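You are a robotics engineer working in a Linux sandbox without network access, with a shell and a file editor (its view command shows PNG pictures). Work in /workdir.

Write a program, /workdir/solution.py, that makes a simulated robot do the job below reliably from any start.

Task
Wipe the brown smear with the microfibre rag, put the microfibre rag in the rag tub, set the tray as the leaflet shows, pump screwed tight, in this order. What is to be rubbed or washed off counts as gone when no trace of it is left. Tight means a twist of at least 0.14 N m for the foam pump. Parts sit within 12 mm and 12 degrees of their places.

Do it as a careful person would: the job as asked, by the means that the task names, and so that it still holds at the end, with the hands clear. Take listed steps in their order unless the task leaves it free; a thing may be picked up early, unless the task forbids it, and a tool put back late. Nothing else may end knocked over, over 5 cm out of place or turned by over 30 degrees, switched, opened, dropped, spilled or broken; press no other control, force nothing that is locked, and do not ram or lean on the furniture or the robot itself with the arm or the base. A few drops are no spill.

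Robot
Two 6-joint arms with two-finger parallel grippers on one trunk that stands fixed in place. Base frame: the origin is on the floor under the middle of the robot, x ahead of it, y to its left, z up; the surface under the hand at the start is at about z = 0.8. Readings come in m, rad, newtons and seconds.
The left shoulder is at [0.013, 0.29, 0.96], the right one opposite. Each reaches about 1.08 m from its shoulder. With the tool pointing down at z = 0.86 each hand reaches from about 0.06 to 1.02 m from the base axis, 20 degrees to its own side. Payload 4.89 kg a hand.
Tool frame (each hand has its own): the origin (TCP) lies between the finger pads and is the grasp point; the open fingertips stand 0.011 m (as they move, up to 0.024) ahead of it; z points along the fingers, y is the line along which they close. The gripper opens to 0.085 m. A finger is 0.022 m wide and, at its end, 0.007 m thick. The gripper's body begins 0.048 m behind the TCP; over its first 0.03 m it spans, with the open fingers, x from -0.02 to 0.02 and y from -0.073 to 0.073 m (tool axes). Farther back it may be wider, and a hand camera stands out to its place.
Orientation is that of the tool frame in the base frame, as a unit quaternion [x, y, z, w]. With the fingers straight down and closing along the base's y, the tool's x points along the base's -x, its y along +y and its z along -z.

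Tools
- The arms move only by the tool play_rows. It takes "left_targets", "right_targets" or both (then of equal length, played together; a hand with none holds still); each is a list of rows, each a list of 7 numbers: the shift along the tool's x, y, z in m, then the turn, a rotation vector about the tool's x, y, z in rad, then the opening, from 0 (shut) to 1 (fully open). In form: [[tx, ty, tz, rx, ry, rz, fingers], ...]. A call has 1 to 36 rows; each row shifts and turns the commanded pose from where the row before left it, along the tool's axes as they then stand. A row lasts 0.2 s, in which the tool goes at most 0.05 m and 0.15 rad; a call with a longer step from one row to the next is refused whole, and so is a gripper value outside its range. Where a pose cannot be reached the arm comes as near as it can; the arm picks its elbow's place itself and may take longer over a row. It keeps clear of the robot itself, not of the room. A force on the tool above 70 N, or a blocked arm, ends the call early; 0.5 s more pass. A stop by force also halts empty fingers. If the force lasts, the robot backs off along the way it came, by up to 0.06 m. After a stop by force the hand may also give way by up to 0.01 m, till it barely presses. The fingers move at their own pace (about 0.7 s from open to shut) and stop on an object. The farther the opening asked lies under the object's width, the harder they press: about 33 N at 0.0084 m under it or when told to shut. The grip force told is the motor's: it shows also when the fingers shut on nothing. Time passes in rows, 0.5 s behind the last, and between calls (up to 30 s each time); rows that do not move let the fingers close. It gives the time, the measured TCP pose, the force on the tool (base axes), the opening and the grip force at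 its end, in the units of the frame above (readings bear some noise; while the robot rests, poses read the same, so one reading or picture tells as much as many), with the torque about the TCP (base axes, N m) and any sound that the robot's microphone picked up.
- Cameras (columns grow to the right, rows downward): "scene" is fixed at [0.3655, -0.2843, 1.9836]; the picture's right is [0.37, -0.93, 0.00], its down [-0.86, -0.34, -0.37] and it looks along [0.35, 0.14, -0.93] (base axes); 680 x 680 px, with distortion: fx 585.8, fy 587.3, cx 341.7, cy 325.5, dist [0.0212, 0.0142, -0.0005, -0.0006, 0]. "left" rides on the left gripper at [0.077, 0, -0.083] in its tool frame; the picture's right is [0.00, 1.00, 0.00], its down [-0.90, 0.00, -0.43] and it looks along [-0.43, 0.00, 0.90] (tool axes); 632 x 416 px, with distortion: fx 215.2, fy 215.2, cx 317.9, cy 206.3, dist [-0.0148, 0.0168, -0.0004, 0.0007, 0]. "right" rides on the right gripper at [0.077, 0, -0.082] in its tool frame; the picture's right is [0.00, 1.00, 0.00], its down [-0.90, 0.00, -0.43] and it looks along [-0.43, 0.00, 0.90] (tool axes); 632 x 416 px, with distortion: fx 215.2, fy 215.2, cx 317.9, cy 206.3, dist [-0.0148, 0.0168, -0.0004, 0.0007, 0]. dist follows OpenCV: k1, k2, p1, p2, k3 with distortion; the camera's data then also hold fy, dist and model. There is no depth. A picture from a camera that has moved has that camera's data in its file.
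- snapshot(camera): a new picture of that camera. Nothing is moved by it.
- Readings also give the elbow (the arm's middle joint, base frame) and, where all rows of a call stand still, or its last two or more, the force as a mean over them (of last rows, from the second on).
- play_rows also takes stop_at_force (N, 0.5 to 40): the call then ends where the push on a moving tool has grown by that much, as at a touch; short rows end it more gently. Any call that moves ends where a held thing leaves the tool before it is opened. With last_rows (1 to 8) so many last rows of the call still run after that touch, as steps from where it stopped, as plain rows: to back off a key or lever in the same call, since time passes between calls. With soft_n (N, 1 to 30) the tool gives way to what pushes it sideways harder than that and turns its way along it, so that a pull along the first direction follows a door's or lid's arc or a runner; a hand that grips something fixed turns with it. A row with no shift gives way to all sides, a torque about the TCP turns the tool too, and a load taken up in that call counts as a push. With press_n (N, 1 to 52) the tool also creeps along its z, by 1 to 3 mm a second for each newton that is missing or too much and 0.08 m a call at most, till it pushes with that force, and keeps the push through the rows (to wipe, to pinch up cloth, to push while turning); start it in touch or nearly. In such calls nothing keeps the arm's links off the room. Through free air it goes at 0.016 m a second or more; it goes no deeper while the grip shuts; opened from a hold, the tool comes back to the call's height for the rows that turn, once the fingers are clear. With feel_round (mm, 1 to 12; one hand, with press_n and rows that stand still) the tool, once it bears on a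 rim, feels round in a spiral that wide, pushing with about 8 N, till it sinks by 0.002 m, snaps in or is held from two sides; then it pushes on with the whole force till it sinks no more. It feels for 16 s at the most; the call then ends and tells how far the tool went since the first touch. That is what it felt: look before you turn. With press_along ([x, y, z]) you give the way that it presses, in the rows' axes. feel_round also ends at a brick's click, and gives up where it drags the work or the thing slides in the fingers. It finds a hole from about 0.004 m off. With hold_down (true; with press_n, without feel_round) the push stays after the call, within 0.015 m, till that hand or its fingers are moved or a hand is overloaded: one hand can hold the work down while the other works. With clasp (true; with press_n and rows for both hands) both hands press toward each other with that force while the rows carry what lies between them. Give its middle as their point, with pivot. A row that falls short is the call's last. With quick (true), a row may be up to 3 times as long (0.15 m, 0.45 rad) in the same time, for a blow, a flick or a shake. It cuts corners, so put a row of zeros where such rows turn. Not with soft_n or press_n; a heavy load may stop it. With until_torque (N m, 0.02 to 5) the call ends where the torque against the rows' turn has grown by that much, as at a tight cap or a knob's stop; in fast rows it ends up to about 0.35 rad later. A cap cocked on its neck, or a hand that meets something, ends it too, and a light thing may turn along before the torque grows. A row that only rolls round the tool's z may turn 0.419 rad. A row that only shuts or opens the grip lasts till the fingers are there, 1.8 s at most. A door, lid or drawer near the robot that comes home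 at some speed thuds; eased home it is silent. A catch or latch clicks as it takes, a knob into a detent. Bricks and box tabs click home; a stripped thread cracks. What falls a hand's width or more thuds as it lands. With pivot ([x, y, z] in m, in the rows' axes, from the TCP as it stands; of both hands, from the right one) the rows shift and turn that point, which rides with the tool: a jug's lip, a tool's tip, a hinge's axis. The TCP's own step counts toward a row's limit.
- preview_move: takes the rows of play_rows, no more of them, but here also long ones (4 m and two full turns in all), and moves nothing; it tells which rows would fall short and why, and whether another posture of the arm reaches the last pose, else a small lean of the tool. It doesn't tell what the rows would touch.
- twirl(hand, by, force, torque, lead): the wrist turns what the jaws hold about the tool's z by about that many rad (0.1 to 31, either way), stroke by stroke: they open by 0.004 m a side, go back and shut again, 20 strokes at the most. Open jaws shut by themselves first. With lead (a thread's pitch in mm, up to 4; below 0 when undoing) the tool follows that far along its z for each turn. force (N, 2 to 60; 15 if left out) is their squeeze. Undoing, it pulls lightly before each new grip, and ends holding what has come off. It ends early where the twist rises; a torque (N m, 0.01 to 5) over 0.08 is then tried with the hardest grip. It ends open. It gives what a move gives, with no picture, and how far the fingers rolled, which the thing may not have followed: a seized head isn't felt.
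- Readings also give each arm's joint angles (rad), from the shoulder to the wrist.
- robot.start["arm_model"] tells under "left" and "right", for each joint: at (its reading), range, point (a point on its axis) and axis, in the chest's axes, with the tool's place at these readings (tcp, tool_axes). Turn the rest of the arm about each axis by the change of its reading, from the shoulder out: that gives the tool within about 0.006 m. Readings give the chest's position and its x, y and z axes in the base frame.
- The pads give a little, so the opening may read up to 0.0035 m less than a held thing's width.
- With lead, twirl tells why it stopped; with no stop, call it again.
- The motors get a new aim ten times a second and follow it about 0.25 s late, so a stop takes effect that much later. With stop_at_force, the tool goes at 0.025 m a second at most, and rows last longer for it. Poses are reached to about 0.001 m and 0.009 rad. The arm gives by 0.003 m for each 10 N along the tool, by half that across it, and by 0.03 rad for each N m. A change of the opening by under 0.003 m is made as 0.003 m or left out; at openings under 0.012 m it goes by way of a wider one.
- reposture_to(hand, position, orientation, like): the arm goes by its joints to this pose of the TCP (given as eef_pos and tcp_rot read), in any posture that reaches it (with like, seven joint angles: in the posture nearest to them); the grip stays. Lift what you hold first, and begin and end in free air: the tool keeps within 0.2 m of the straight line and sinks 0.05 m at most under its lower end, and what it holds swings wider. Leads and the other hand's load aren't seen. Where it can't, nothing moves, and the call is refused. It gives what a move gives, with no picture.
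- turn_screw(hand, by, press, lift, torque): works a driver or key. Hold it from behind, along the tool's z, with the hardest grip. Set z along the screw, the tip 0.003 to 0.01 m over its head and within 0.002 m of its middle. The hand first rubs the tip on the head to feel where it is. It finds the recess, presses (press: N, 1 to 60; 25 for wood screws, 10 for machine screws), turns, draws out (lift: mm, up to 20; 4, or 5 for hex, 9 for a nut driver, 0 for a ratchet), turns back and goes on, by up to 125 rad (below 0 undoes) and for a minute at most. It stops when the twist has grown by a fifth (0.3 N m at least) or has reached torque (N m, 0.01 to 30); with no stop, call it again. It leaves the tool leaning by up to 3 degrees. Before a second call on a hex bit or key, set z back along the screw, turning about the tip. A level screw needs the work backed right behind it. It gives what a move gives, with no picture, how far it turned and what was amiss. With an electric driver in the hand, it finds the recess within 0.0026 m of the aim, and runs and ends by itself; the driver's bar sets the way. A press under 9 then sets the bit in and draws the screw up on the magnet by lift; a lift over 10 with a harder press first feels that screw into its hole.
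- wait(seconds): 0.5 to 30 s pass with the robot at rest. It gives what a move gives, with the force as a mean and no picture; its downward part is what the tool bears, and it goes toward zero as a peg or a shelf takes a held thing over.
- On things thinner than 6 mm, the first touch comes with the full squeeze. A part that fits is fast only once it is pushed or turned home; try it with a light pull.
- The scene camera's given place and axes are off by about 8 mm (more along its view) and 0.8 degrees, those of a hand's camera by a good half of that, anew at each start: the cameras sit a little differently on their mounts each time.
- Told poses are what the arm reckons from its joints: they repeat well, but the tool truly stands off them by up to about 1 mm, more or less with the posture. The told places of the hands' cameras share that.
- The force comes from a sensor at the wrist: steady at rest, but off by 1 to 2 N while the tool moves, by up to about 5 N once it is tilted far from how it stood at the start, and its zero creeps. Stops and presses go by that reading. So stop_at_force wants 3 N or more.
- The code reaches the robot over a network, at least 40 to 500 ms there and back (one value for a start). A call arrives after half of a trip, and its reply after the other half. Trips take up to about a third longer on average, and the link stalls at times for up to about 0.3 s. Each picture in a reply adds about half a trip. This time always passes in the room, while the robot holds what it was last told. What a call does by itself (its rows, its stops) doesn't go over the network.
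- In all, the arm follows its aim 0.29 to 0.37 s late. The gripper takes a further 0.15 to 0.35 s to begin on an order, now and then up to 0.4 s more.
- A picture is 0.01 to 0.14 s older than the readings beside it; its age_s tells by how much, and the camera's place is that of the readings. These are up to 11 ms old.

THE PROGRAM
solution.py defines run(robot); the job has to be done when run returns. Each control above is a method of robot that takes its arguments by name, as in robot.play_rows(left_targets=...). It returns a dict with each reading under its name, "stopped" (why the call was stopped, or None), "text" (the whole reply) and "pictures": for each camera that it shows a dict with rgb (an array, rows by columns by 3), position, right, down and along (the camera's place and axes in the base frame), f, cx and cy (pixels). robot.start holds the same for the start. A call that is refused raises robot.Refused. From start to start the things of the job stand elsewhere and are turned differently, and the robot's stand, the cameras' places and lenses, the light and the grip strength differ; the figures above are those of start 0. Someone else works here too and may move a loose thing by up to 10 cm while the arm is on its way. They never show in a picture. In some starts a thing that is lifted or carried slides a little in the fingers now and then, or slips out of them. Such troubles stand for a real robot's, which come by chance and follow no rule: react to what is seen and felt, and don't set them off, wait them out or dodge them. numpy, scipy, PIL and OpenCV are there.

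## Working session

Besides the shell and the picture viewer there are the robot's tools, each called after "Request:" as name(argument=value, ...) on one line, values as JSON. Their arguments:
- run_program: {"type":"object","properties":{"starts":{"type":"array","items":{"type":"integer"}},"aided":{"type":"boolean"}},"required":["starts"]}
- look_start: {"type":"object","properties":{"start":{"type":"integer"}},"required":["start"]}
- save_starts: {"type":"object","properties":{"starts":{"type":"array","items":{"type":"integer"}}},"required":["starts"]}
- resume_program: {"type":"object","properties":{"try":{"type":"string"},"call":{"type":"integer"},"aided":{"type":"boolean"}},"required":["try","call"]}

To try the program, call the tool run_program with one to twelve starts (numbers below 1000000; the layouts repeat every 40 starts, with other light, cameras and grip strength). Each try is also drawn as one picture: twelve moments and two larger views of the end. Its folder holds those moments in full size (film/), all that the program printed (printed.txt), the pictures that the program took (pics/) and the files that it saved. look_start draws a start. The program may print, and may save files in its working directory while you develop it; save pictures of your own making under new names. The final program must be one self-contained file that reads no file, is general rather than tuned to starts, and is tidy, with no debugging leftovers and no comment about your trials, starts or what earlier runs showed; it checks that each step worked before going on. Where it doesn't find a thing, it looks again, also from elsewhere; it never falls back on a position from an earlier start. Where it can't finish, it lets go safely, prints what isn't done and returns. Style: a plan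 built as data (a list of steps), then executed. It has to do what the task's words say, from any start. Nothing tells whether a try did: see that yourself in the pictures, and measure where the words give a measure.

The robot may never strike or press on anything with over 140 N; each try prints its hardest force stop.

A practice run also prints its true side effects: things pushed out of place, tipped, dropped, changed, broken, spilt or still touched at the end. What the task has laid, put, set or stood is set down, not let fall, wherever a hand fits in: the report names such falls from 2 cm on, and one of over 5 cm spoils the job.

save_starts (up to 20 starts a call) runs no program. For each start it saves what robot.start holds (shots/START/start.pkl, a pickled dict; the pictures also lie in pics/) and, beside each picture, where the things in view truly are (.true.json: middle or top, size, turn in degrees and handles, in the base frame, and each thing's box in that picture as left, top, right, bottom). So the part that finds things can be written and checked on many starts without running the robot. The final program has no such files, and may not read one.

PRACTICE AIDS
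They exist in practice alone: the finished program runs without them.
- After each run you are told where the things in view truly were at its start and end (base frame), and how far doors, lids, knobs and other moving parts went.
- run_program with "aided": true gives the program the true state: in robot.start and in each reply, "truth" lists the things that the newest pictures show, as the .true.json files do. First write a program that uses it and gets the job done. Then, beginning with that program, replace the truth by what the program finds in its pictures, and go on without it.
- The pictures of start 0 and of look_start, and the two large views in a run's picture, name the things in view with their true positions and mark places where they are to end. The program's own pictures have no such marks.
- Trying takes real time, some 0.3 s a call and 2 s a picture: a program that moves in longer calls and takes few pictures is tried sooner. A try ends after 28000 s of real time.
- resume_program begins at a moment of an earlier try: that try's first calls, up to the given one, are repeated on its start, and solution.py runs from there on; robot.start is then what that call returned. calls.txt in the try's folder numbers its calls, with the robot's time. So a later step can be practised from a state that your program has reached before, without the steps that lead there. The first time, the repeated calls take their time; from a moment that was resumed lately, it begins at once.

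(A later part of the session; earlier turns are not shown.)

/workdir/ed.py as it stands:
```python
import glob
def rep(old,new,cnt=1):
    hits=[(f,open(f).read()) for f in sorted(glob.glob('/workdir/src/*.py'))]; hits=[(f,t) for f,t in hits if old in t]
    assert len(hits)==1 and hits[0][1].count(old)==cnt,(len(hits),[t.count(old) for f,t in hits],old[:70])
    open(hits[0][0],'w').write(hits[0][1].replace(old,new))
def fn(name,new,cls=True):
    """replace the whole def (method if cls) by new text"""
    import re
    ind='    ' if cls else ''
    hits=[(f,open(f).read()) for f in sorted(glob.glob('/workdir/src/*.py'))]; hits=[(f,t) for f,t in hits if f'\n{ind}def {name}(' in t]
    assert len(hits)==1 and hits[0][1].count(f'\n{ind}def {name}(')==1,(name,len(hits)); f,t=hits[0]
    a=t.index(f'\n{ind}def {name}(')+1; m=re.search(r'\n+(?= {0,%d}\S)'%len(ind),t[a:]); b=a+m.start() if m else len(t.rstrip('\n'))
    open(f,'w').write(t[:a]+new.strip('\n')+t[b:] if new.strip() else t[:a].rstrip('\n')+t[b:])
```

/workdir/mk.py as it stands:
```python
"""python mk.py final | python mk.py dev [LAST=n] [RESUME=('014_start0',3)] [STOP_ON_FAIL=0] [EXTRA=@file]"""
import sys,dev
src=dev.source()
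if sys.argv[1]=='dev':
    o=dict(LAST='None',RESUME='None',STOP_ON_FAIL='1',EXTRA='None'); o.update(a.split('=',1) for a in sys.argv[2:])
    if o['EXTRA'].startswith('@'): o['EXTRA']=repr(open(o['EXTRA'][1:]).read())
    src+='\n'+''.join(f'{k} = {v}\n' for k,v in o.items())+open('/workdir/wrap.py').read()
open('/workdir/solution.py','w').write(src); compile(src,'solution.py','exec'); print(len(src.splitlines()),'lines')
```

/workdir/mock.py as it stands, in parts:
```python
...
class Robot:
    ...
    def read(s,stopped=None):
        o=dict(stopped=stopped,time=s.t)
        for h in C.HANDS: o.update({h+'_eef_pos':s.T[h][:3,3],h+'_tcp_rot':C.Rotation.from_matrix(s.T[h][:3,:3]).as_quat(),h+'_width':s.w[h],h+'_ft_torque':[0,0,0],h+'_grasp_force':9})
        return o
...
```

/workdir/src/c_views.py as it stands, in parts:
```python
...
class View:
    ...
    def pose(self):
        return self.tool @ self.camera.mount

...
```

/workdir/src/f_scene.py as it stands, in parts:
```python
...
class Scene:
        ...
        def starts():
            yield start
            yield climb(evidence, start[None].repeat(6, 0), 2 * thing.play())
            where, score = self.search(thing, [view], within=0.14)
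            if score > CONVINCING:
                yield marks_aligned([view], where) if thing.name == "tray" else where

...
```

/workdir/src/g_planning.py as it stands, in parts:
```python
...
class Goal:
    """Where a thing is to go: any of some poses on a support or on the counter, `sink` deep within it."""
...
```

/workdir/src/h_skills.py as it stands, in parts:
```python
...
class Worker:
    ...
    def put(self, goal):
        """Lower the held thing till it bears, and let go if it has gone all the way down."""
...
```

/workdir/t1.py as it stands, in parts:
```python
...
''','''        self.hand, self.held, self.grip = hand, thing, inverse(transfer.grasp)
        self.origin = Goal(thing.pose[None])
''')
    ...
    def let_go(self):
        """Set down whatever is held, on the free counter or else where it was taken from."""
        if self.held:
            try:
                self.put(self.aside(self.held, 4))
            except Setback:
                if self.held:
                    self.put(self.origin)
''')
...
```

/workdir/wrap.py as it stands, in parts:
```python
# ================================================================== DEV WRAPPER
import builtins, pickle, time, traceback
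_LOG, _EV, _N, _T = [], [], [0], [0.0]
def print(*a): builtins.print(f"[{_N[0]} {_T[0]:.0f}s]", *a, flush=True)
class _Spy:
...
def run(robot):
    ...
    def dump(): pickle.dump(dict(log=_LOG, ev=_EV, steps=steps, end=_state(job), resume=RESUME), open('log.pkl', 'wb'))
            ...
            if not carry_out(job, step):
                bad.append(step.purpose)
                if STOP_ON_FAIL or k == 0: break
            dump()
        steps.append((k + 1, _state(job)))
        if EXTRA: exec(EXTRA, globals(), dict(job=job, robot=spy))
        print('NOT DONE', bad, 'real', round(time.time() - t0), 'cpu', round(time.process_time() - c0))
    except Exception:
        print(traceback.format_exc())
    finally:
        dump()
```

Request:
run_program(starts=[0,4,5,7], aided=true)

```text
start 0: the program crashed; ended at 80 s after 31 calls; force stops 0; side effects: wt cover0 is still touched; picture: runs/016_start0/film.png
truly, at the start (base frame, m): microfibre rag middle [0.696, -0.151, 0.807], its own corners [[0.589, -0.116, 0.805], [0.586, -0.128, 0.808], [0.782, -0.091, 0.807], [0.786, -0.089, 0.805]], 53% lying open; brown smear middle [0.678, 0.135, 0.8], turned -90.0 degrees; tub top [0.733, 0.368, 0.804], turned -75.0 degrees; guest tray middle [0.7, -0.151, 0.812], turned -89.0 degrees; foam wash bottle middle [0.959, -0.454, 0.862], turned -127.0 degrees; miniature block middle [0.699, -0.393, 0.812], turned -114.0 degrees; body lotion miniature middle [1.042, -0.546, 0.841], turned -170.0 degrees; mouth rinse miniature middle [0.891, -0.455, 0.841], turned 96.0 degrees; face gel miniature middle [0.521, -0.405, 0.841], turned 45.0 degrees; tooth glass middle [0.884, 0.131, 0.843], turned -58.0 degrees; glass cover middle [0.793, 0.135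, 0.808], turned -66.0 degrees; tooth glass middle [0.99, 0.126, 0.843], turned 9.0 degrees; glass cover middle [0.687, 0.145, 0.808], turned -147.0 degrees; china dish middle [0.696, -0.541, 0.808], turned 92.0 degrees; guest soap middle [0.724, -0.677, 0.811], turned 68.0 degrees; foam pump middle [0.802, -0.525, 0.811], turned -30.0 degrees
truly, at the end (base frame, m): microfibre rag middle [0.696, -0.151, 0.807], its own corners [[0.589, -0.116, 0.805], [0.586, -0.128, 0.808], [0.782, -0.091, 0.807], [0.786, -0.089, 0.805]], 53% lying open; brown smear middle [0.678, 0.135, 0.8], turned -90.0 degrees; tub top [0.733, 0.368, 0.804], turned -75.0 degrees; guest tray middle [0.7, -0.151, 0.812], turned -89.0 degrees; foam wash bottle middle [0.959, -0.454, 0.862], turned -127.0 degrees; miniature block middle [0.699, -0.393, 0.812], turned -114.0 degrees; body lotion miniature middle [1.042, -0.546, 0.841], turned -170.0 degrees; mouth rinse miniature middle [0.891, -0.455, 0.841], turned 96.0 degrees; face gel miniature middle [0.521, -0.405, 0.841], turned 45.0 degrees; tooth glass middle [0.884, 0.131, 0.843], turned -58.0 degrees; glass cover middle [0.793, 0.134, 0.848], turned -66.0 degrees; tooth glass middle [0.99, 0.126, 0.843], turned 9.0 degrees; glass cover middle [0.687, 0.145, 0.808], turned -147.0 degrees; china dish middle [0.696, -0.541, 0.808], turned 92.0 degrees; guest soap middle [0.724, -0.677, 0.811], turned 68.0 degrees; foam pump middle [0.802, -0.525, 0.811], turned -30.0 degrees
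   step.action(job, *step.arguments)
    ~~~~~~~~~~~^^^^^^^^^^^^^^^^^^^^^^
  File "solution.py", line 1718, in clear_smear
    self.bring(thing, self.aside(thing, 2))
    ~~~~~~~~~~^^^^^^^^^^^^^^^^^^^^^^^^^^^^^
  File "solution.py", line 1589, in bring
    self.take(thing, transfer)
    ~~~~~~~~~^^^^^^^^^^^^^^^^^
  File "solution.py", line 2058, in _take2
    print(f"take {thing.name} {tr.hand} cost {tr.cost:.2f} w {tr.width} tilt {np.degrees(lean(t @ DOWN)):.0f} roll {Posture(tr.hand, t).roll:.1f} to {tr.goal.support}"); return _take(self, thing, tr)
                                                                                                                                                                                 ~~~~~^^^^^^^^^^^^^^^^^
  File "solution.py", line 1531, in take
    self.check_grip(self.look(hand))
                    ~~~~~~~~~^^^^^^
  File "solution.py", line 1464, in look
    view = self.arms.view(hand)
  File "solution.py", line 2053, in _view2
    v = _view(self, hand); _EV.append(dict(what='view', n=_N[0], hand=hand, state=_state(_JOB[0]))); return v
                                                                                  ~~~~~~^^^^^^^^^
  File "solution.py", line 2036, in _state
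    job={k: (v.name if isinstance(v, Thing) else pickle.loads(pickle.dumps(v))) for k, v in vars(job).items() if k not in ('arms', 'scene', 'planner')})
                                                              ~~~~~~~~~~~~^^^
_pickle.PicklingError: Can't pickle <class '<run_path>.Goal'>: import of module '<run_path>' failed

Traceback (most recent call last):
  File "solution.py", line 2091, in run
    dump()
    ~~~~^^
  File "solution.py", line 2076, in dump
    def dump(): pickle.dump(dict(log=_LOG, ev=_EV, steps=steps, end=_state(job), resume=RESUME), open('log.pkl', 'wb'))
                                                                    ~~~~~~^^^^^
  File "solution.py", line 2036, in _state
    job={k: (v.name if isinstance(v, Thing) else pickle.loads(pickle.dumps(v))) for k, v in vars(job).items() if k not in ('arms', 'scene', 'planner')})
                                                              ~~~~~~~~~~~~^^^
_pickle.PicklingError: Can't pickle <class '<run_path>.Goal'>: import of module '<run_path>' failed

start 4: the program crashed; ended at 91 s after 32 calls; force stops 0; side effects: wt cover0 is still touched; picture: runs/016_start4/film.png
truly, at the start (base frame, m): microfibre rag middle [0.64, -0.086, 0.807], its own corners [[0.537, -0.043, 0.805], [0.533, -0.055, 0.808], [0.731, -0.033, 0.807], [0.735, -0.031, 0.805]], 53% lying open; brown smear middle [0.578, 0.185, 0.8], turned -90.0 degrees; tub top [0.64, 0.397, 0.804], turned -92.0 degrees; guest tray middle [0.644, -0.087, 0.812], turned -93.0 degrees; foam wash bottle middle [0.667, -0.492, 0.862], turned 81.0 degrees; miniature block middle [0.396, -0.418, 0.812], turned -16.0 degrees; body lotion miniature middle [0.871, -0.495, 0.841], turned -75.0 degrees; mouth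 rinse miniature middle [0.562, -0.569, 0.841], turned -107.0 degrees; face gel miniature middle [0.889, -0.329, 0.841], turned -83.0 degrees; tooth glass middle [0.756, 0.159, 0.843], turned 94.0 degrees; glass cover middle [0.644, 0.155, 0.808], turned 146.0 degrees; tooth glass middle [0.934, 0.204, 0.843], turned -78.0 degrees; glass cover middle [0.63, 0.255, 0.808], turned -179.0 degrees; china dish middle [0.418, -0.549, 0.808], turned -29.0 degrees; guest soap middle [0.627, -0.285, 0.811], turned -7.0 degrees; foam pump middle [0.666, -0.361, 0.811], turned -122.0 degrees
truly, at the end (base frame, m): microfibre rag middle [0.64, -0.086, 0.807], its own corners [[0.537, -0.043, 0.805], [0.533, -0.055, 0.808], [0.731, -0.033, 0.807], [0.735, -0.031, 0.805]], 53% lying open; brown smear middle [0.578, 0.185, 0.8], turned -90.0 degrees; guest tray middle [0.644, -0.087, 0.812], turned -93.0 degrees; foam wash bottle middle [0.667, -0.492, 0.862], turned 81.0 degrees; miniature block middle [0.396, -0.418, 0.812], turned -16.0 degrees; body lotion miniature middle [0.871, -0.495, 0.841], turned -75.0 degrees; mouth rinse miniature middle [0.562, -0.569, 0.841], turned -107.0 degrees; face gel miniature middle [0.889, -0.329, 0.841], turned -83.0 degrees; tooth glass middle [0.756, 0.159, 0.843], turned 94.0 degrees; glass cover middle [0.644, 0.156, 0.849], turned 146.0 degrees; tooth glass middle [0.934, 0.204, 0.843], turned -78.0 degrees; glass cover middle [0.63, 0.255, 0.808], turned -179.0 degrees; china dish middle [0.418, -0.549, 0.808], turned -29.0 degrees; guest soap middle [0.627, -0.285, 0.811], turned -7.0 degrees; foam pump middle [0.666, -0.361, 0.811], turned -122.0 degrees; rag tub middle [0.64, 0.397, 0.822], turned -92.0 degrees
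   step.action(job, *step.arguments)
    ~~~~~~~~~~~^^^^^^^^^^^^^^^^^^^^^^
  File "solution.py", line 1718, in clear_smear
    self.bring(thing, self.aside(thing, 2))
    ~~~~~~~~~~^^^^^^^^^^^^^^^^^^^^^^^^^^^^^
  File "solution.py", line 1589, in bring
    self.take(thing, transfer)
    ~~~~~~~~~^^^^^^^^^^^^^^^^^
  File "solution.py", line 2058, in _take2
    print(f"take {thing.name} {tr.hand} cost {tr.cost:.2f} w {tr.width} tilt {np.degrees(lean(t @ DOWN)):.0f} roll {Posture(tr.hand, t).roll:.1f} to {tr.goal.support}"); return _take(self, thing, tr)
                                                                                                                                                                                 ~~~~~^^^^^^^^^^^^^^^^^
  File "solution.py", line 1531, in take
    self.check_grip(self.look(hand))
                    ~~~~~~~~~^^^^^^
  File "solution.py", line 1464, in look
    view = self.arms.view(hand)
  File "solution.py", line 2053, in _view2
    v = _view(self, hand); _EV.append(dict(what='view', n=_N[0], hand=hand, state=_state(_JOB[0]))); return v
                                                                                  ~~~~~~^^^^^^^^^
  File "solution.py", line 2036, in _state
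    job={k: (v.name if isinstance(v, Thing) else pickle.loads(pickle.dumps(v))) for k, v in vars(job).items() if k not in ('arms', 'scene', 'planner')})
                                                              ~~~~~~~~~~~~^^^
_pickle.PicklingError: Can't pickle <class '<run_path>.Goal'>: import of module '<run_path>' failed

Traceback (most recent call last):
  File "solution.py", line 2091, in run
    dump()
    ~~~~^^
  File "solution.py", line 2076, in dump
    def dump(): pickle.dump(dict(log=_LOG, ev=_EV, steps=steps, end=_state(job), resume=RESUME), open('log.pkl', 'wb'))
                                                                    ~~~~~~^^^^^
  File "solution.py", line 2036, in _state
    job={k: (v.name if isinstance(v, Thing) else pickle.loads(pickle.dumps(v))) for k, v in vars(job).items() if k not in ('arms', 'scene', 'planner')})
                                                              ~~~~~~~~~~~~^^^
_pickle.PicklingError: Can't pickle <class '<run_path>.Goal'>: import of module '<run_path>' failed

start 5: the program crashed; ended at 86 s after 32 calls; force stops 0; side effects: wt cover0 is still touched; picture: runs/016_start5/film.png
truly, at the start (base frame, m): microfibre rag middle [0.552, -0.109, 0.807], its own corners [[0.445, -0.075, 0.805], [0.442, -0.088, 0.808], [0.637, -0.047, 0.807], [0.641, -0.045, 0.805]], 53% lying open; brown smear middle [0.578, 0.185, 0.8], turned -90.0 degrees; tub top [0.742, 0.39, 0.804], turned -98.0 degrees; guest tray middle [0.556, -0.109, 0.812], turned -88.0 degrees; foam wash bottle middle [0.926, -0.409, 0.862], turned 95.0 degrees; miniature block middle [0.479, -0.411, 0.812], turned -97.0 degrees; body lotion miniature middle [0.645, -0.505, 0.841], turned -68.0 degrees; mouth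 rinse miniature middle [0.756, -0.447, 0.841], turned -99.0 degrees; face gel miniature middle [0.759, -0.544, 0.841], turned 140.0 degrees; tooth glass middle [0.794, 0.123, 0.843], turned -15.0 degrees; glass cover middle [0.559, 0.149, 0.808], turned -16.0 degrees; tooth glass middle [0.858, 0.229, 0.843], turned -53.0 degrees; glass cover middle [0.677, 0.138, 0.808], turned 136.0 degrees; china dish middle [0.608, -0.335, 0.808], turned 137.0 degrees; guest soap middle [0.912, -0.54, 0.811], turned -58.0 degrees; foam pump middle [0.631, -0.564, 0.811], turned -91.0 degrees
truly, at the end (base frame, m): microfibre rag middle [0.552, -0.109, 0.807], its own corners [[0.445, -0.075, 0.805], [0.442, -0.088, 0.808], [0.637, -0.047, 0.807], [0.641, -0.045, 0.805]], 53% lying open; brown smear middle [0.578, 0.185, 0.8], turned -90.0 degrees; tub top [0.742, 0.39, 0.804], turned -98.0 degrees; guest tray middle [0.556, -0.109, 0.812], turned -88.0 degrees; foam wash bottle middle [0.926, -0.409, 0.862], turned 95.0 degrees; miniature block middle [0.479, -0.411, 0.812], turned -97.0 degrees; body lotion miniature middle [0.645, -0.505, 0.841], turned -68.0 degrees; mouth rinse miniature middle [0.756, -0.447, 0.841], turned -99.0 degrees; face gel miniature middle [0.759, -0.544, 0.841], turned 140.0 degrees; tooth glass middle [0.794, 0.123, 0.843], turned -15.0 degrees; glass cover middle [0.559, 0.149, 0.848], turned -16.0 degrees; tooth glass middle [0.858, 0.229, 0.843], turned -53.0 degrees; glass cover middle [0.677, 0.138, 0.808], turned 136.0 degrees; china dish middle [0.608, -0.335, 0.808], turned 137.0 degrees; guest soap middle [0.912, -0.54, 0.811], turned -58.0 degrees; foam pump middle [0.631, -0.564, 0.811], turned -91.0 degrees
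   step.action(job, *step.arguments)
    ~~~~~~~~~~~^^^^^^^^^^^^^^^^^^^^^^
  File "solution.py", line 1718, in clear_smear
    self.bring(thing, self.aside(thing, 2))
    ~~~~~~~~~~^^^^^^^^^^^^^^^^^^^^^^^^^^^^^
  File "solution.py", line 1589, in bring
    self.take(thing, transfer)
    ~~~~~~~~~^^^^^^^^^^^^^^^^^
  File "solution.py", line 2058, in _take2
    print(f"take {thing.name} {tr.hand} cost {tr.cost:.2f} w {tr.width} tilt {np.degrees(lean(t @ DOWN)):.0f} roll {Posture(tr.hand, t).roll:.1f} to {tr.goal.support}"); return _take(self, thing, tr)
                                                                                                                                                                                 ~~~~~^^^^^^^^^^^^^^^^^
  File "solution.py", line 1531, in take
    self.check_grip(self.look(hand))
                    ~~~~~~~~~^^^^^^
  File "solution.py", line 1464, in look
    view = self.arms.view(hand)
  File "solution.py", line 2053, in _view2
    v = _view(self, hand); _EV.append(dict(what='view', n=_N[0], hand=hand, state=_state(_JOB[0]))); return v
                                                                                  ~~~~~~^^^^^^^^^
  File "solution.py", line 2036, in _state
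    job={k: (v.name if isinstance(v, Thing) else pickle.loads(pickle.dumps(v))) for k, v in vars(job).items() if k not in ('arms', 'scene', 'planner')})
                                                              ~~~~~~~~~~~~^^^
_pickle.PicklingError: Can't pickle <class '<run_path>.Goal'>: import of module '<run_path>' failed

Traceback (most recent call last):
  File "solution.py", line 2091, in run
    dump()
    ~~~~^^
  File "solution.py", line 2076, in dump
    def dump(): pickle.dump(dict(log=_LOG, ev=_EV, steps=steps, end=_state(job), resume=RESUME), open('log.pkl', 'wb'))
                                                                    ~~~~~~^^^^^
  File "solution.py", line 2036, in _state
    job={k: (v.name if isinstance(v, Thing) else pickle.loads(pickle.dumps(v))) for k, v in vars(job).items() if k not in ('arms', 'scene', 'planner')})
                                                              ~~~~~~~~~~~~^^^
_pickle.PicklingError: Can't pickle <class '<run_path>.Goal'>: import of module '<run_path>' failed

start 7: the program crashed; ended at 79 s after 31 calls; force stops 0; side effects: wt cover0 is still touched; picture: runs/016_start7/film.png
truly, at the start (base frame, m): microfibre rag middle [0.579, 0.014, 0.807], its own corners [[0.474, 0.054, 0.805], [0.471, 0.042, 0.808], [0.668, 0.07, 0.807], [0.672, 0.072, 0.805]], 53% lying open; brown smear middle [0.578, 0.285, 0.8], turned -90.0 degrees; tub top [0.64, 0.533, 0.804], turned -78.0 degrees; guest tray middle [0.583, 0.014, 0.812], turned -91.0 degrees; foam wash bottle middle [0.785, -0.407, 0.862], turned 97.0 degrees; miniature block middle [0.59, -0.402, 0.812], turned 82.0 degrees; body lotion miniature middle [0.587, -0.257, 0.841], turned 47.0 degrees; mouth rinse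 miniature middle [0.439, -0.265, 0.841], turned -111.0 degrees; face gel miniature middle [0.515, -0.198, 0.841], turned 177.0 degrees; tooth glass middle [0.779, 0.25, 0.843], turned 174.0 degrees; glass cover middle [0.658, 0.245, 0.808], turned -67.0 degrees; tooth glass middle [0.721, 0.362, 0.843], turned 6.0 degrees; glass cover middle [0.56, 0.345, 0.808], turned 61.0 degrees; china dish middle [0.365, -0.323, 0.808], turned 82.0 degrees; guest soap middle [0.879, -0.47, 0.811], turned -115.0 degrees; foam pump middle [0.704, -0.386, 0.811], turned 126.0 degrees
truly, at the end (base frame, m): microfibre rag middle [0.579, 0.014, 0.807], its own corners [[0.474, 0.054, 0.805], [0.471, 0.042, 0.808], [0.668, 0.07, 0.807], [0.672, 0.072, 0.805]], 53% lying open; brown smear middle [0.578, 0.285, 0.8], turned -90.0 degrees; guest tray middle [0.583, 0.014, 0.812], turned -91.0 degrees; foam wash bottle middle [0.785, -0.407, 0.862], turned 97.0 degrees; miniature block middle [0.59, -0.402, 0.812], turned 82.0 degrees; body lotion miniature middle [0.587, -0.257, 0.841], turned 47.0 degrees; mouth rinse miniature middle [0.439, -0.265, 0.841], turned -111.0 degrees; face gel miniature middle [0.515, -0.198, 0.841], turned 177.0 degrees; tooth glass middle [0.779, 0.25, 0.843], turned 174.0 degrees; glass cover middle [0.658, 0.245, 0.843], turned -68.0 degrees; tooth glass middle [0.721, 0.362, 0.843], turned 6.0 degrees; glass cover middle [0.56, 0.345, 0.808], turned 61.0 degrees; china dish middle [0.365, -0.323, 0.808], turned 82.0 degrees; guest soap middle [0.879, -0.47, 0.811], turned -115.0 degrees; foam pump middle [0.704, -0.386, 0.811], turned 126.0 degrees; rag tub middle [0.64, 0.533, 0.822], turned -78.0 degrees
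   step.action(job, *step.arguments)
    ~~~~~~~~~~~^^^^^^^^^^^^^^^^^^^^^^
  File "solution.py", line 1718, in clear_smear
    self.bring(thing, self.aside(thing, 2))
    ~~~~~~~~~~^^^^^^^^^^^^^^^^^^^^^^^^^^^^^
  File "solution.py", line 1589, in bring
    self.take(thing, transfer)
    ~~~~~~~~~^^^^^^^^^^^^^^^^^
  File "solution.py", line 2058, in _take2
    print(f"take {thing.name} {tr.hand} cost {tr.cost:.2f} w {tr.width} tilt {np.degrees(lean(t @ DOWN)):.0f} roll {Posture(tr.hand, t).roll:.1f} to {tr.goal.support}"); return _take(self, thing, tr)
                                                                                                                                                                                 ~~~~~^^^^^^^^^^^^^^^^^
  File "solution.py", line 1531, in take
    self.check_grip(self.look(hand))
                    ~~~~~~~~~^^^^^^
  File "solution.py", line 1464, in look
    view = self.arms.view(hand)
  File "solution.py", line 2053, in _view2
    v = _view(self, hand); _EV.append(dict(what='view', n=_N[0], hand=hand, state=_state(_JOB[0]))); return v
                                                                                  ~~~~~~^^^^^^^^^
  File "solution.py", line 2036, in _state
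    job={k: (v.name if isinstance(v, Thing) else pickle.loads(pickle.dumps(v))) for k, v in vars(job).items() if k not in ('arms', 'scene', 'planner')})
                                                              ~~~~~~~~~~~~^^^
_pickle.PicklingError: Can't pickle <class '<run_path>.Goal'>: import of module '<run_path>' failed

Traceback (most recent call last):
  File "solution.py", line 2091, in run
    dump()
    ~~~~^^
  File "solution.py", line 2076, in dump
    def dump(): pickle.dump(dict(log=_LOG, ev=_EV, steps=steps, end=_state(job), resume=RESUME), open('log.pkl', 'wb'))
                                                                    ~~~~~~^^^^^
  File "solution.py", line 2036, in _state
    job={k: (v.name if isinstance(v, Thing) else pickle.loads(pickle.dumps(v))) for k, v in vars(job).items() if k not in ('arms', 'scene', 'planner')})
                                                              ~~~~~~~~~~~~^^^
_pickle.PicklingError: Can't pickle <class '<run_path>.Goal'>: import of module '<run_path>' failed
```

```bash
cd /workdir && python - <<'E'
from ed import *
rep('self.origin = Goal(thing.pose[None])','self.origin = thing.pose')
rep('self.put(self.origin)','self.put(Goal(self.origin[None]))')
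t=open('wrap.py').read()
t=t.replace('''def print(*a): builtins.print(f"[{_N[0]} {_T[0]:.0f}s]", *a, flush=True)''','''_OUT = open('out.txt', 'w')
def print(*a): builtins.print(f"[{_N[0]} {_T[0]:.0f}s]", *a, flush=True, file=_OUT)''')
t=t.replace('''pickle.loads(pickle.dumps(v))) for''','''copy.deepcopy(v)) for''').replace('import builtins,','import copy, builtins,')
t=t.replace('''        print(traceback.format_exc())
    finally:
        dump()''','''        print(traceback.format_exc()); builtins.print('CRASH', traceback.format_exc().splitlines()[-1])
    try: dump()
    except Exception as e: builtins.print('dump failed', e)''')
open('wrap.py','w').write(t)
E
python mk.py dev STOP_ON_FAIL=0
```

```text
2092 lines
```

Request:
run_program(starts=[0,4,5,7], aided=true)

```text
start 0: the program ran to its end; ended at 732 s after 366 calls; force stops 0; side effects: none; picture: runs/017_start0/film.png
truly, at the start (base frame, m): microfibre rag middle [0.696, -0.151, 0.807], its own corners [[0.589, -0.116, 0.805], [0.586, -0.128, 0.808], [0.782, -0.091, 0.807], [0.786, -0.089, 0.805]], 53% lying open; brown smear middle [0.678, 0.135, 0.8], turned -90.0 degrees; tub top [0.733, 0.368, 0.804], turned -75.0 degrees; guest tray middle [0.7, -0.151, 0.812], turned -89.0 degrees; foam wash bottle middle [0.959, -0.454, 0.862], turned -127.0 degrees; miniature block middle [0.699, -0.393, 0.812], turned -114.0 degrees; body lotion miniature middle [1.042, -0.546, 0.841], turned -170.0 degrees; mouth rinse miniature middle [0.891, -0.455, 0.841], turned 96.0 degrees; face gel miniature middle [0.521, -0.405, 0.841], turned 45.0 degrees; tooth glass middle [0.884, 0.131, 0.843], turned -58.0 degrees; glass cover middle [0.793, 0.135, 0.808], turned -66.0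 degrees; tooth glass middle [0.99, 0.126, 0.843], turned 9.0 degrees; glass cover middle [0.687, 0.145, 0.808], turned -147.0 degrees; china dish middle [0.696, -0.541, 0.808], turned 92.0 degrees; guest soap middle [0.724, -0.677, 0.811], turned 68.0 degrees; foam pump middle [0.802, -0.525, 0.811], turned -30.0 degrees
truly, at the end (base frame, m): microfibre rag middle [0.736, 0.373, 0.818], its own corners [[0.676, 0.375, 0.805], [0.685, 0.344, 0.811], [0.731, 0.436, 0.805], [0.744, 0.424, 0.805]], 28% lying open; tub top [0.733, 0.368, 0.804], turned -75.0 degrees; guest tray middle [0.7, -0.151, 0.812], turned -89.0 degrees; foam wash bottle middle [0.784, -0.15, 0.866], turned -89.0 degrees; miniature block middle [0.621, -0.153, 0.816], turned -89.0 degrees; body lotion miniature middle [0.62, -0.112, 0.85], turned -97.0 degrees; mouth rinse miniature middle [0.621, -0.153, 0.85], turned -94.0 degrees; face gel miniature middle [0.621, -0.193, 0.85], turned -83.0 degrees; tooth glass middle [0.72, -0.239, 0.847], turned -91.0 degrees; glass cover middle [0.72, -0.239, 0.884], turned -120.0 degrees; tooth glass middle [0.714, -0.062, 0.847], turned -2.0 degrees; glass cover middle [0.715, -0.062, 0.884], turned -167.0 degrees; china dish middle [0.699, -0.151, 0.812], turned 92.0 degrees; guest soap middle [0.7, -0.15, 0.819], turned 90.0 degrees; foam pump middle [0.788, -0.157, 0.91], turned 32.0 degrees

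start 4: the program ran to its end; ended at 960 s after 396 calls; force stops 0; side effects: none; picture: runs/017_start4/film.png
truly, at the start (base frame, m): microfibre rag middle [0.64, -0.086, 0.807], its own corners [[0.537, -0.043, 0.805], [0.533, -0.055, 0.808], [0.731, -0.033, 0.807], [0.735, -0.031, 0.805]], 53% lying open; brown smear middle [0.578, 0.185, 0.8], turned -90.0 degrees; tub top [0.64, 0.397, 0.804], turned -92.0 degrees; guest tray middle [0.644, -0.087, 0.812], turned -93.0 degrees; foam wash bottle middle [0.667, -0.492, 0.862], turned 81.0 degrees; miniature block middle [0.396, -0.418, 0.812], turned -16.0 degrees; body lotion miniature middle [0.871, -0.495, 0.841], turned -75.0 degrees; mouth rinse miniature middle [0.562, -0.569, 0.841], turned -107.0 degrees; face gel miniature middle [0.889, -0.329, 0.841], turned -83.0 degrees; tooth glass middle [0.756, 0.159, 0.843], turned 94.0 degrees; glass cover middle [0.644, 0.155, 0.808], turned 146.0 degrees; tooth glass middle [0.934, 0.204, 0.843], turned -78.0 degrees; glass cover middle [0.63, 0.255, 0.808], turned -179.0 degrees; china dish middle [0.418, -0.549, 0.808], turned -29.0 degrees; guest soap middle [0.627, -0.285, 0.811], turned -7.0 degrees; foam pump middle [0.666, -0.361, 0.811], turned -122.0 degrees
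truly, at the end (base frame, m): microfibre rag middle [0.636, 0.393, 0.817], its own corners [[0.646, 0.338, 0.805], [0.67, 0.329, 0.805], [0.565, 0.36, 0.807], [0.564, 0.36, 0.805]], 33% lying open; guest tray middle [0.644, -0.087, 0.812], turned -93.0 degrees; foam wash bottle middle [0.726, -0.088, 0.866], turned -96.0 degrees; miniature block middle [0.566, -0.084, 0.816], turned 88.0 degrees; body lotion miniature middle [0.567, -0.045, 0.85], turned -89.0 degrees; mouth rinse miniature middle [0.566, -0.085, 0.85], turned -87.0 degrees; face gel miniature middle [0.564, -0.124, 0.85], turned -91.0 degrees; tooth glass middle [0.659, -0.178, 0.847], turned 61.0 degrees; glass cover middle [0.658, -0.177, 0.884], turned 128.0 degrees; tooth glass middle [0.666, 0.0, 0.847], turned -96.0 degrees; glass cover middle [0.666, 0.0, 0.884], turned 144.0 degrees; china dish middle [0.644, -0.087, 0.812], turned 87.0 degrees; guest soap middle [0.644, -0.086, 0.819], turned 87.0 degrees; foam pump middle [0.718, -0.088, 0.91], turned -90.0 degrees

start 5: the program ran to its end; ended at 1387 s after 654 calls; force stops 0; side effects: wt gel is still touched; picture: runs/017_start5/film.png
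truly, at the start (base frame, m): microfibre rag middle [0.552, -0.109, 0.807], its own corners [[0.445, -0.075, 0.805], [0.442, -0.088, 0.808], [0.637, -0.047, 0.807], [0.641, -0.045, 0.805]], 53% lying open; brown smear middle [0.578, 0.185, 0.8], turned -90.0 degrees; tub top [0.742, 0.39, 0.804], turned -98.0 degrees; guest tray middle [0.556, -0.109, 0.812], turned -88.0 degrees; foam wash bottle middle [0.926, -0.409, 0.862], turned 95.0 degrees; miniature block middle [0.479, -0.411, 0.812], turned -97.0 degrees; body lotion miniature middle [0.645, -0.505, 0.841], turned -68.0 degrees; mouth rinse miniature middle [0.756, -0.447, 0.841], turned -99.0 degrees; face gel miniature middle [0.759, -0.544, 0.841], turned 140.0 degrees; tooth glass middle [0.794, 0.123, 0.843], turned -15.0 degrees; glass cover middle [0.559, 0.149, 0.808], turned -16.0 degrees; tooth glass middle [0.858, 0.229, 0.843], turned -53.0 degrees; glass cover middle [0.677, 0.138, 0.808], turned 136.0 degrees; china dish middle [0.608, -0.335, 0.808], turned 137.0 degrees; guest soap middle [0.912, -0.54, 0.811], turned -58.0 degrees; foam pump middle [0.631, -0.564, 0.811], turned -91.0 degrees
truly, at the end (base frame, m): microfibre rag middle [0.749, 0.386, 0.818], its own corners [[0.692, 0.448, 0.805], [0.677, 0.433, 0.808], [0.838, 0.408, 0.806], [0.747, 0.408, 0.805]], 29% lying open; tub top [0.742, 0.382, 0.804], turned -98.0 degrees; guest tray middle [0.556, -0.109, 0.812], turned -88.0 degrees; foam wash bottle middle [0.639, -0.106, 0.866], turned -88.0 degrees; miniature block middle [0.478, -0.112, 0.816], turned -87.0 degrees; body lotion miniature middle [0.476, -0.072, 0.85], turned -78.0 degrees; mouth rinse miniature middle [0.478, -0.112, 0.85], turned -91.0 degrees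; face gel miniature middle [0.361, -0.42, 1.088], turned 168.0 degrees; tooth glass middle [0.577, -0.197, 0.847], turned -47.0 degrees; glass cover middle [0.577, -0.196, 0.884], turned -34.0 degrees; tooth glass middle [0.569, -0.02, 0.847], turned -75.0 degrees; glass cover middle [0.569, -0.019, 0.884], turned 120.0 degrees; china dish middle [0.556, -0.109, 0.812], turned 92.0 degrees; guest soap middle [0.556, -0.11, 0.819], turned -88.0 degrees; foam pump middle [0.646, -0.102, 0.907], turned 115.0 degrees

start 7: the program ran to its end; ended at 696 s after 317 calls; force stops 0; side effects: none; picture: runs/017_start7/film.png
truly, at the start (base frame, m): microfibre rag middle [0.579, 0.014, 0.807], its own corners [[0.474, 0.054, 0.805], [0.471, 0.042, 0.808], [0.668, 0.07, 0.807], [0.672, 0.072, 0.805]], 53% lying open; brown smear middle [0.578, 0.285, 0.8], turned -90.0 degrees; tub top [0.64, 0.533, 0.804], turned -78.0 degrees; guest tray middle [0.583, 0.014, 0.812], turned -91.0 degrees; foam wash bottle middle [0.785, -0.407, 0.862], turned 97.0 degrees; miniature block middle [0.59, -0.402, 0.812], turned 82.0 degrees; body lotion miniature middle [0.587, -0.257, 0.841], turned 47.0 degrees; mouth rinse miniature middle [0.439, -0.265, 0.841], turned -111.0 degrees; face gel miniature middle [0.515, -0.198, 0.841], turned 177.0 degrees; tooth glass middle [0.779, 0.25, 0.843], turned 174.0 degrees; glass cover middle [0.658, 0.245, 0.808], turned -67.0 degrees; tooth glass middle [0.721, 0.362, 0.843], turned 6.0 degrees; glass cover middle [0.56, 0.345, 0.808], turned 61.0 degrees; china dish middle [0.365, -0.323, 0.808], turned 82.0 degrees; guest soap middle [0.879, -0.47, 0.811], turned -115.0 degrees; foam pump middle [0.704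, -0.386, 0.811], turned 126.0 degrees
truly, at the end (base frame, m): microfibre rag middle [0.646, 0.535, 0.817], its own corners [[0.549, 0.527, 0.805], [0.549, 0.512, 0.808], [0.693, 0.613, 0.805], [0.673, 0.582, 0.811]], 34% lying open; guest tray middle [0.583, 0.014, 0.812], turned -91.0 degrees; foam wash bottle middle [0.666, 0.012, 0.866], turned -94.0 degrees; miniature block middle [0.504, 0.013, 0.816], turned 89.0 degrees; body lotion miniature middle [0.505, 0.054, 0.85], turned -83.0 degrees; mouth rinse miniature middle [0.504, 0.013, 0.85], turned -92.0 degrees; face gel miniature middle [0.503, -0.026, 0.85], turned -91.0 degrees; tooth glass middle [0.604, 0.102, 0.847], turned 171.0 degrees; glass cover middle [0.6, -0.076, 0.884], turned -73.0 degrees; tooth glass middle [0.6, -0.076, 0.847], turned -25.0 degrees; glass cover middle [0.604, 0.101, 0.884], turned 29.0 degrees; china dish middle [0.583, 0.014, 0.812], turned 89.0 degrees; guest soap middle [0.583, 0.015, 0.819], turned -92.0 degrees; foam pump middle [0.662, 0.005, 0.904], turned -36.0 degrees
```

```bash
cd /workdir && cat > o.sh <<'E'
#!/bin/bash
# compact view of out.txt: o.sh run starts...
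r=$1; shift
for s in "$@"; do echo "== $s"; grep -v "done: " runs/${r}_start$s/out.txt | sed -e 's/ miniature//g; s/setback //; s/the //g; s/ cost / c/; s/ w 0[.0-9]* tilt / t/; s/ roll / r/; s/ to \(tray\|None\|block\|dish\|bottle\|left glass\|right glass\)$/>\1/' | awk '{k=$0; sub(/^\[[^]]*\] /,"",k); if(k==p){n++} else {if(n)printf " x%d",n+1; n=0; printf "%s%s",(NR>1?"; ":""),$0}; p=k} END{print ""}' | sed -e 's/ [0-9]*s\]/]/g' | cut -c1-${W:-2500}; done
E
chmod +x o.sh; ./o.sh 017 0 4 7; W=4000 ./o.sh 017 5
```

```text
== 0
[27] take right cover left c0.34 t0 r-0.0>None; [31] (clear smear): right cover was not gripped: stopped in row 13 (left hand): force on tool changed by as much as was asked; commanded pose now lies on row's line, as far along as tool got; [33] right cover is 0.073 m from where it was; [35] take right cover left c0.22 t0 r-0.1>None; [49] take left cover left c0.16 t0 r0.2>None; [94] take bottle right c0.44 t10 r-2.4>tray; [110] take pump right c1.65 t28 r-1.6>bottle; [138] (screw pump tight): pump was not gripped: stopped in row 12 (right hand): force on tool changed by as much as was asked (hand on other arm); commanded pose now lies on row's line, as far along as tool got; [154] (screw pump tight): pump was not gripped: stopped in row 11 (right hand): force on tool changed by as much as was asked (hand on other arm); commanded pose now lies on row's line, as far along as tool got x3; [188] take dish right c0.60 t0 r-0.4>tray; [202] take soap right c1.03 t0 r-0.2>dish; [217] take right glass left c0.87 t20 r2.3>tray; [231] take left glass left c1.19 t30 r2.8>tray; [245] take right cover left c0.84 t20 r2.5>right glass; [259] take left cover left c0.34 t0 r2.5>left glass; [274] take block right c0.18 t0 r-1.3>tray; [278] (put block in its place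): block has slipped out of fingers; [279] STOPPED stopped in row 1 (right hand): held thing left tool; commanded pose is now measured one; [279] (put block in its place): left hand did not get where it should (stopped in row 1 (right hand): held thing left tool; commanded pose is now measured one); [283] take block right c0.13 t0 r-1.1>tray; [299] take orange right c1.21 t30 r2.6>block; [315] take blue right c0.17 t0 r1.0>block; [324] blue has caught 0.018 m above its place; [328] blue has caught 0.017 m above its place x3; [349] take pink right c0.17 t0 r-1.0>block; [366] NOT DONE ['screw pump tight'] real 745 cpu 60
== 4
[27] take right cover left c0.21 t0 r-0.0>None; [41] take left cover left c0.17 t0 r0.7>None; [87] take bottle right c0.22 t0 r-1.8>tray; [103] take pump right c1.67 t28 r0.5>bottle; [109] STOPPED stopped in row 5 (right hand): held thing left tool; commanded pose is now measured one; [109] (put pump in bottle): pump has slipped out of fingers; [111] pump is 0.031 m from where it was; [115] take pump right c1.67 t28 r0.2>bottle; [124] pump has caught 0.024 m above its place; [128] pump has caught 0.025 m above its place x2; [137] pump has caught 0.026 m above its place x2; [146] pump has caught 0.025 m above its place; [147] (put pump in bottle): pump will not go down into its place; [156] take pump right c2.08 t33 r1.1>bottle; [183] (screw pump tight): pump was not gripped: stopped in row 11 (right hand): force on tool changed by as much as was asked (hand on other arm); commanded pose now lies on row's line, as far along as tool got x2; [213] (screw pump tight): pump was not gripped: stopped in row 12 (right hand): force on tool changed by as much as was asked (hand on other arm); commanded pose now lies on row's line, as far along as tool got; [228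] (screw pump tight): pump was not gripped: stopped in row 11 (right hand): force on tool changed by as much as was asked (hand on other arm); commanded pose now lies on row's line, as far along as tool got; [230] take dish right c0.89 t10 r1.5>tray; [244] take soap right c1.07 t10 r1.8>dish; [259] take right glass left c0.17 t0 r0.1>tray; [273] take left glass left c0.54 t10 r0.4>tray; [288] take right cover left c0.28 t0 r0.5>right glass; [302] take left cover left c0.34 t0 r0.5>left glass; [317] take block right c0.15 t0 r-0.1>tray; [323] STOPPED stopped in row 6 (right hand): held thing left tool; commanded pose is now measured one; [323] (put block in its place): block has slipped out of fingers; [325] block is 0.056 m from where it was; [327] take block right c0.13 t0 r-0.2>tray; [345] take orange right c0.08 t0 r1.7>block; [363] take blue right c0.10 t0 r1.7>block; [379] take pink right c0.34 t10 r1.3>block; [396] NOT DONE ['screw pump tight'] real 996 cpu 77
== 7
[27] take right cover left c0.22 t0 r-0.1>None; [41] take left cover left c0.17 t0 r-0.4>None; [87] take bottle right c0.21 t0 r-0.3>tray; [103] take pump right c1.66 t38 r-0.6>bottle; [151] pump stopped turning under a twist of -0.23 N m; [158] take dish right c0.80 t0 r0.0>tray; [172] take soap right c1.08 t10 r0.2>dish; [187] take right glass left c0.16 t0 r-0.4>tray; [201] take left glass left c0.13 t0 r-0.4>tray; [215] take right cover left c0.30 t0 r-0.4>right glass; [229] take left cover left c0.33 t0 r-0.6>left glass; [244] take block right c0.20 t0 r-1.6>tray; [260] take orange right c0.17 t0 r-0.6>block; [278] take blue right c0.07 t0 r-0.7>block; [298] take pink right c0.22 t0 r0.0>block; [317] NOT DONE [] real 725 cpu 57
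== 5
[28] take right cover left c0.21 t0 r-0.2>None; [33] (clear smear): right cover was not gripped: fingers stand 0.0545 m apart; [37] right cover is 0.088 m from where it was; [39] take right cover left c0.16 t0 r-0.7>None; [53] take left cover left c0.17 t0 r-0.8>None; [116] left glass is 0.022 m from where it was; [148] (put rag in tub): rag does not lie in tub x3; [344] left glass is 0.022 m from where it was; [390] (put rag in tub): rag could not be taken; [396] take bottle right c0.47 t10 r-2.0>tray; [412] take pump right c1.76 t28 r2.6>bottle; [446] (screw pump tight): pump was not gripped: stopped in row 11 (right hand): force on tool changed by as much as was asked (hand on other arm); commanded pose now lies on row's line, as far along as tool got; [462] (screw pump tight): pump was not gripped: stopped in row 10 (right hand): force on tool changed by as much as was asked (hand on other arm); commanded pose now lies on row's line, as far along as tool got; [477] (screw pump tight): pump was not gripped: stopped in row 12 (right hand): force on tool changed by as much as was asked (hand on other arm); commanded pose now lies on row's line, as far along as tool got x2; [496] take dish right c0.61 t0 r-0.9>tray; [510] take soap right c1.11 t0 r-0.8>dish; [525] take right glass left c0.17 t0 r-0.0>tray; [539] take left glass left c0.16 t0 r0.0>tray; [553] take right cover left c0.28 t0 r0.1>right glass; [567] take left cover left c0.28 t0 r0.2>left glass; [582] take block right c0.18 t0 r-1.7>tray; [598] take orange right c0.08 t0 r-1.4>block; [614] take blue right c0.07 t0 r-2.0>block; [630] take pink right c0.23 t0 r0.1>block; [634] (put pink in its place): pink has slipped out of fingers; [636] (put pink in its place): there is no way to grip pink x3; [641] (check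 tray): there is no way to grip pink x4; [654] NOT DONE ['put rag in tub', 'screw pump tight', 'put pink in its place', 'check tray'] real 1832 cpu 114
```

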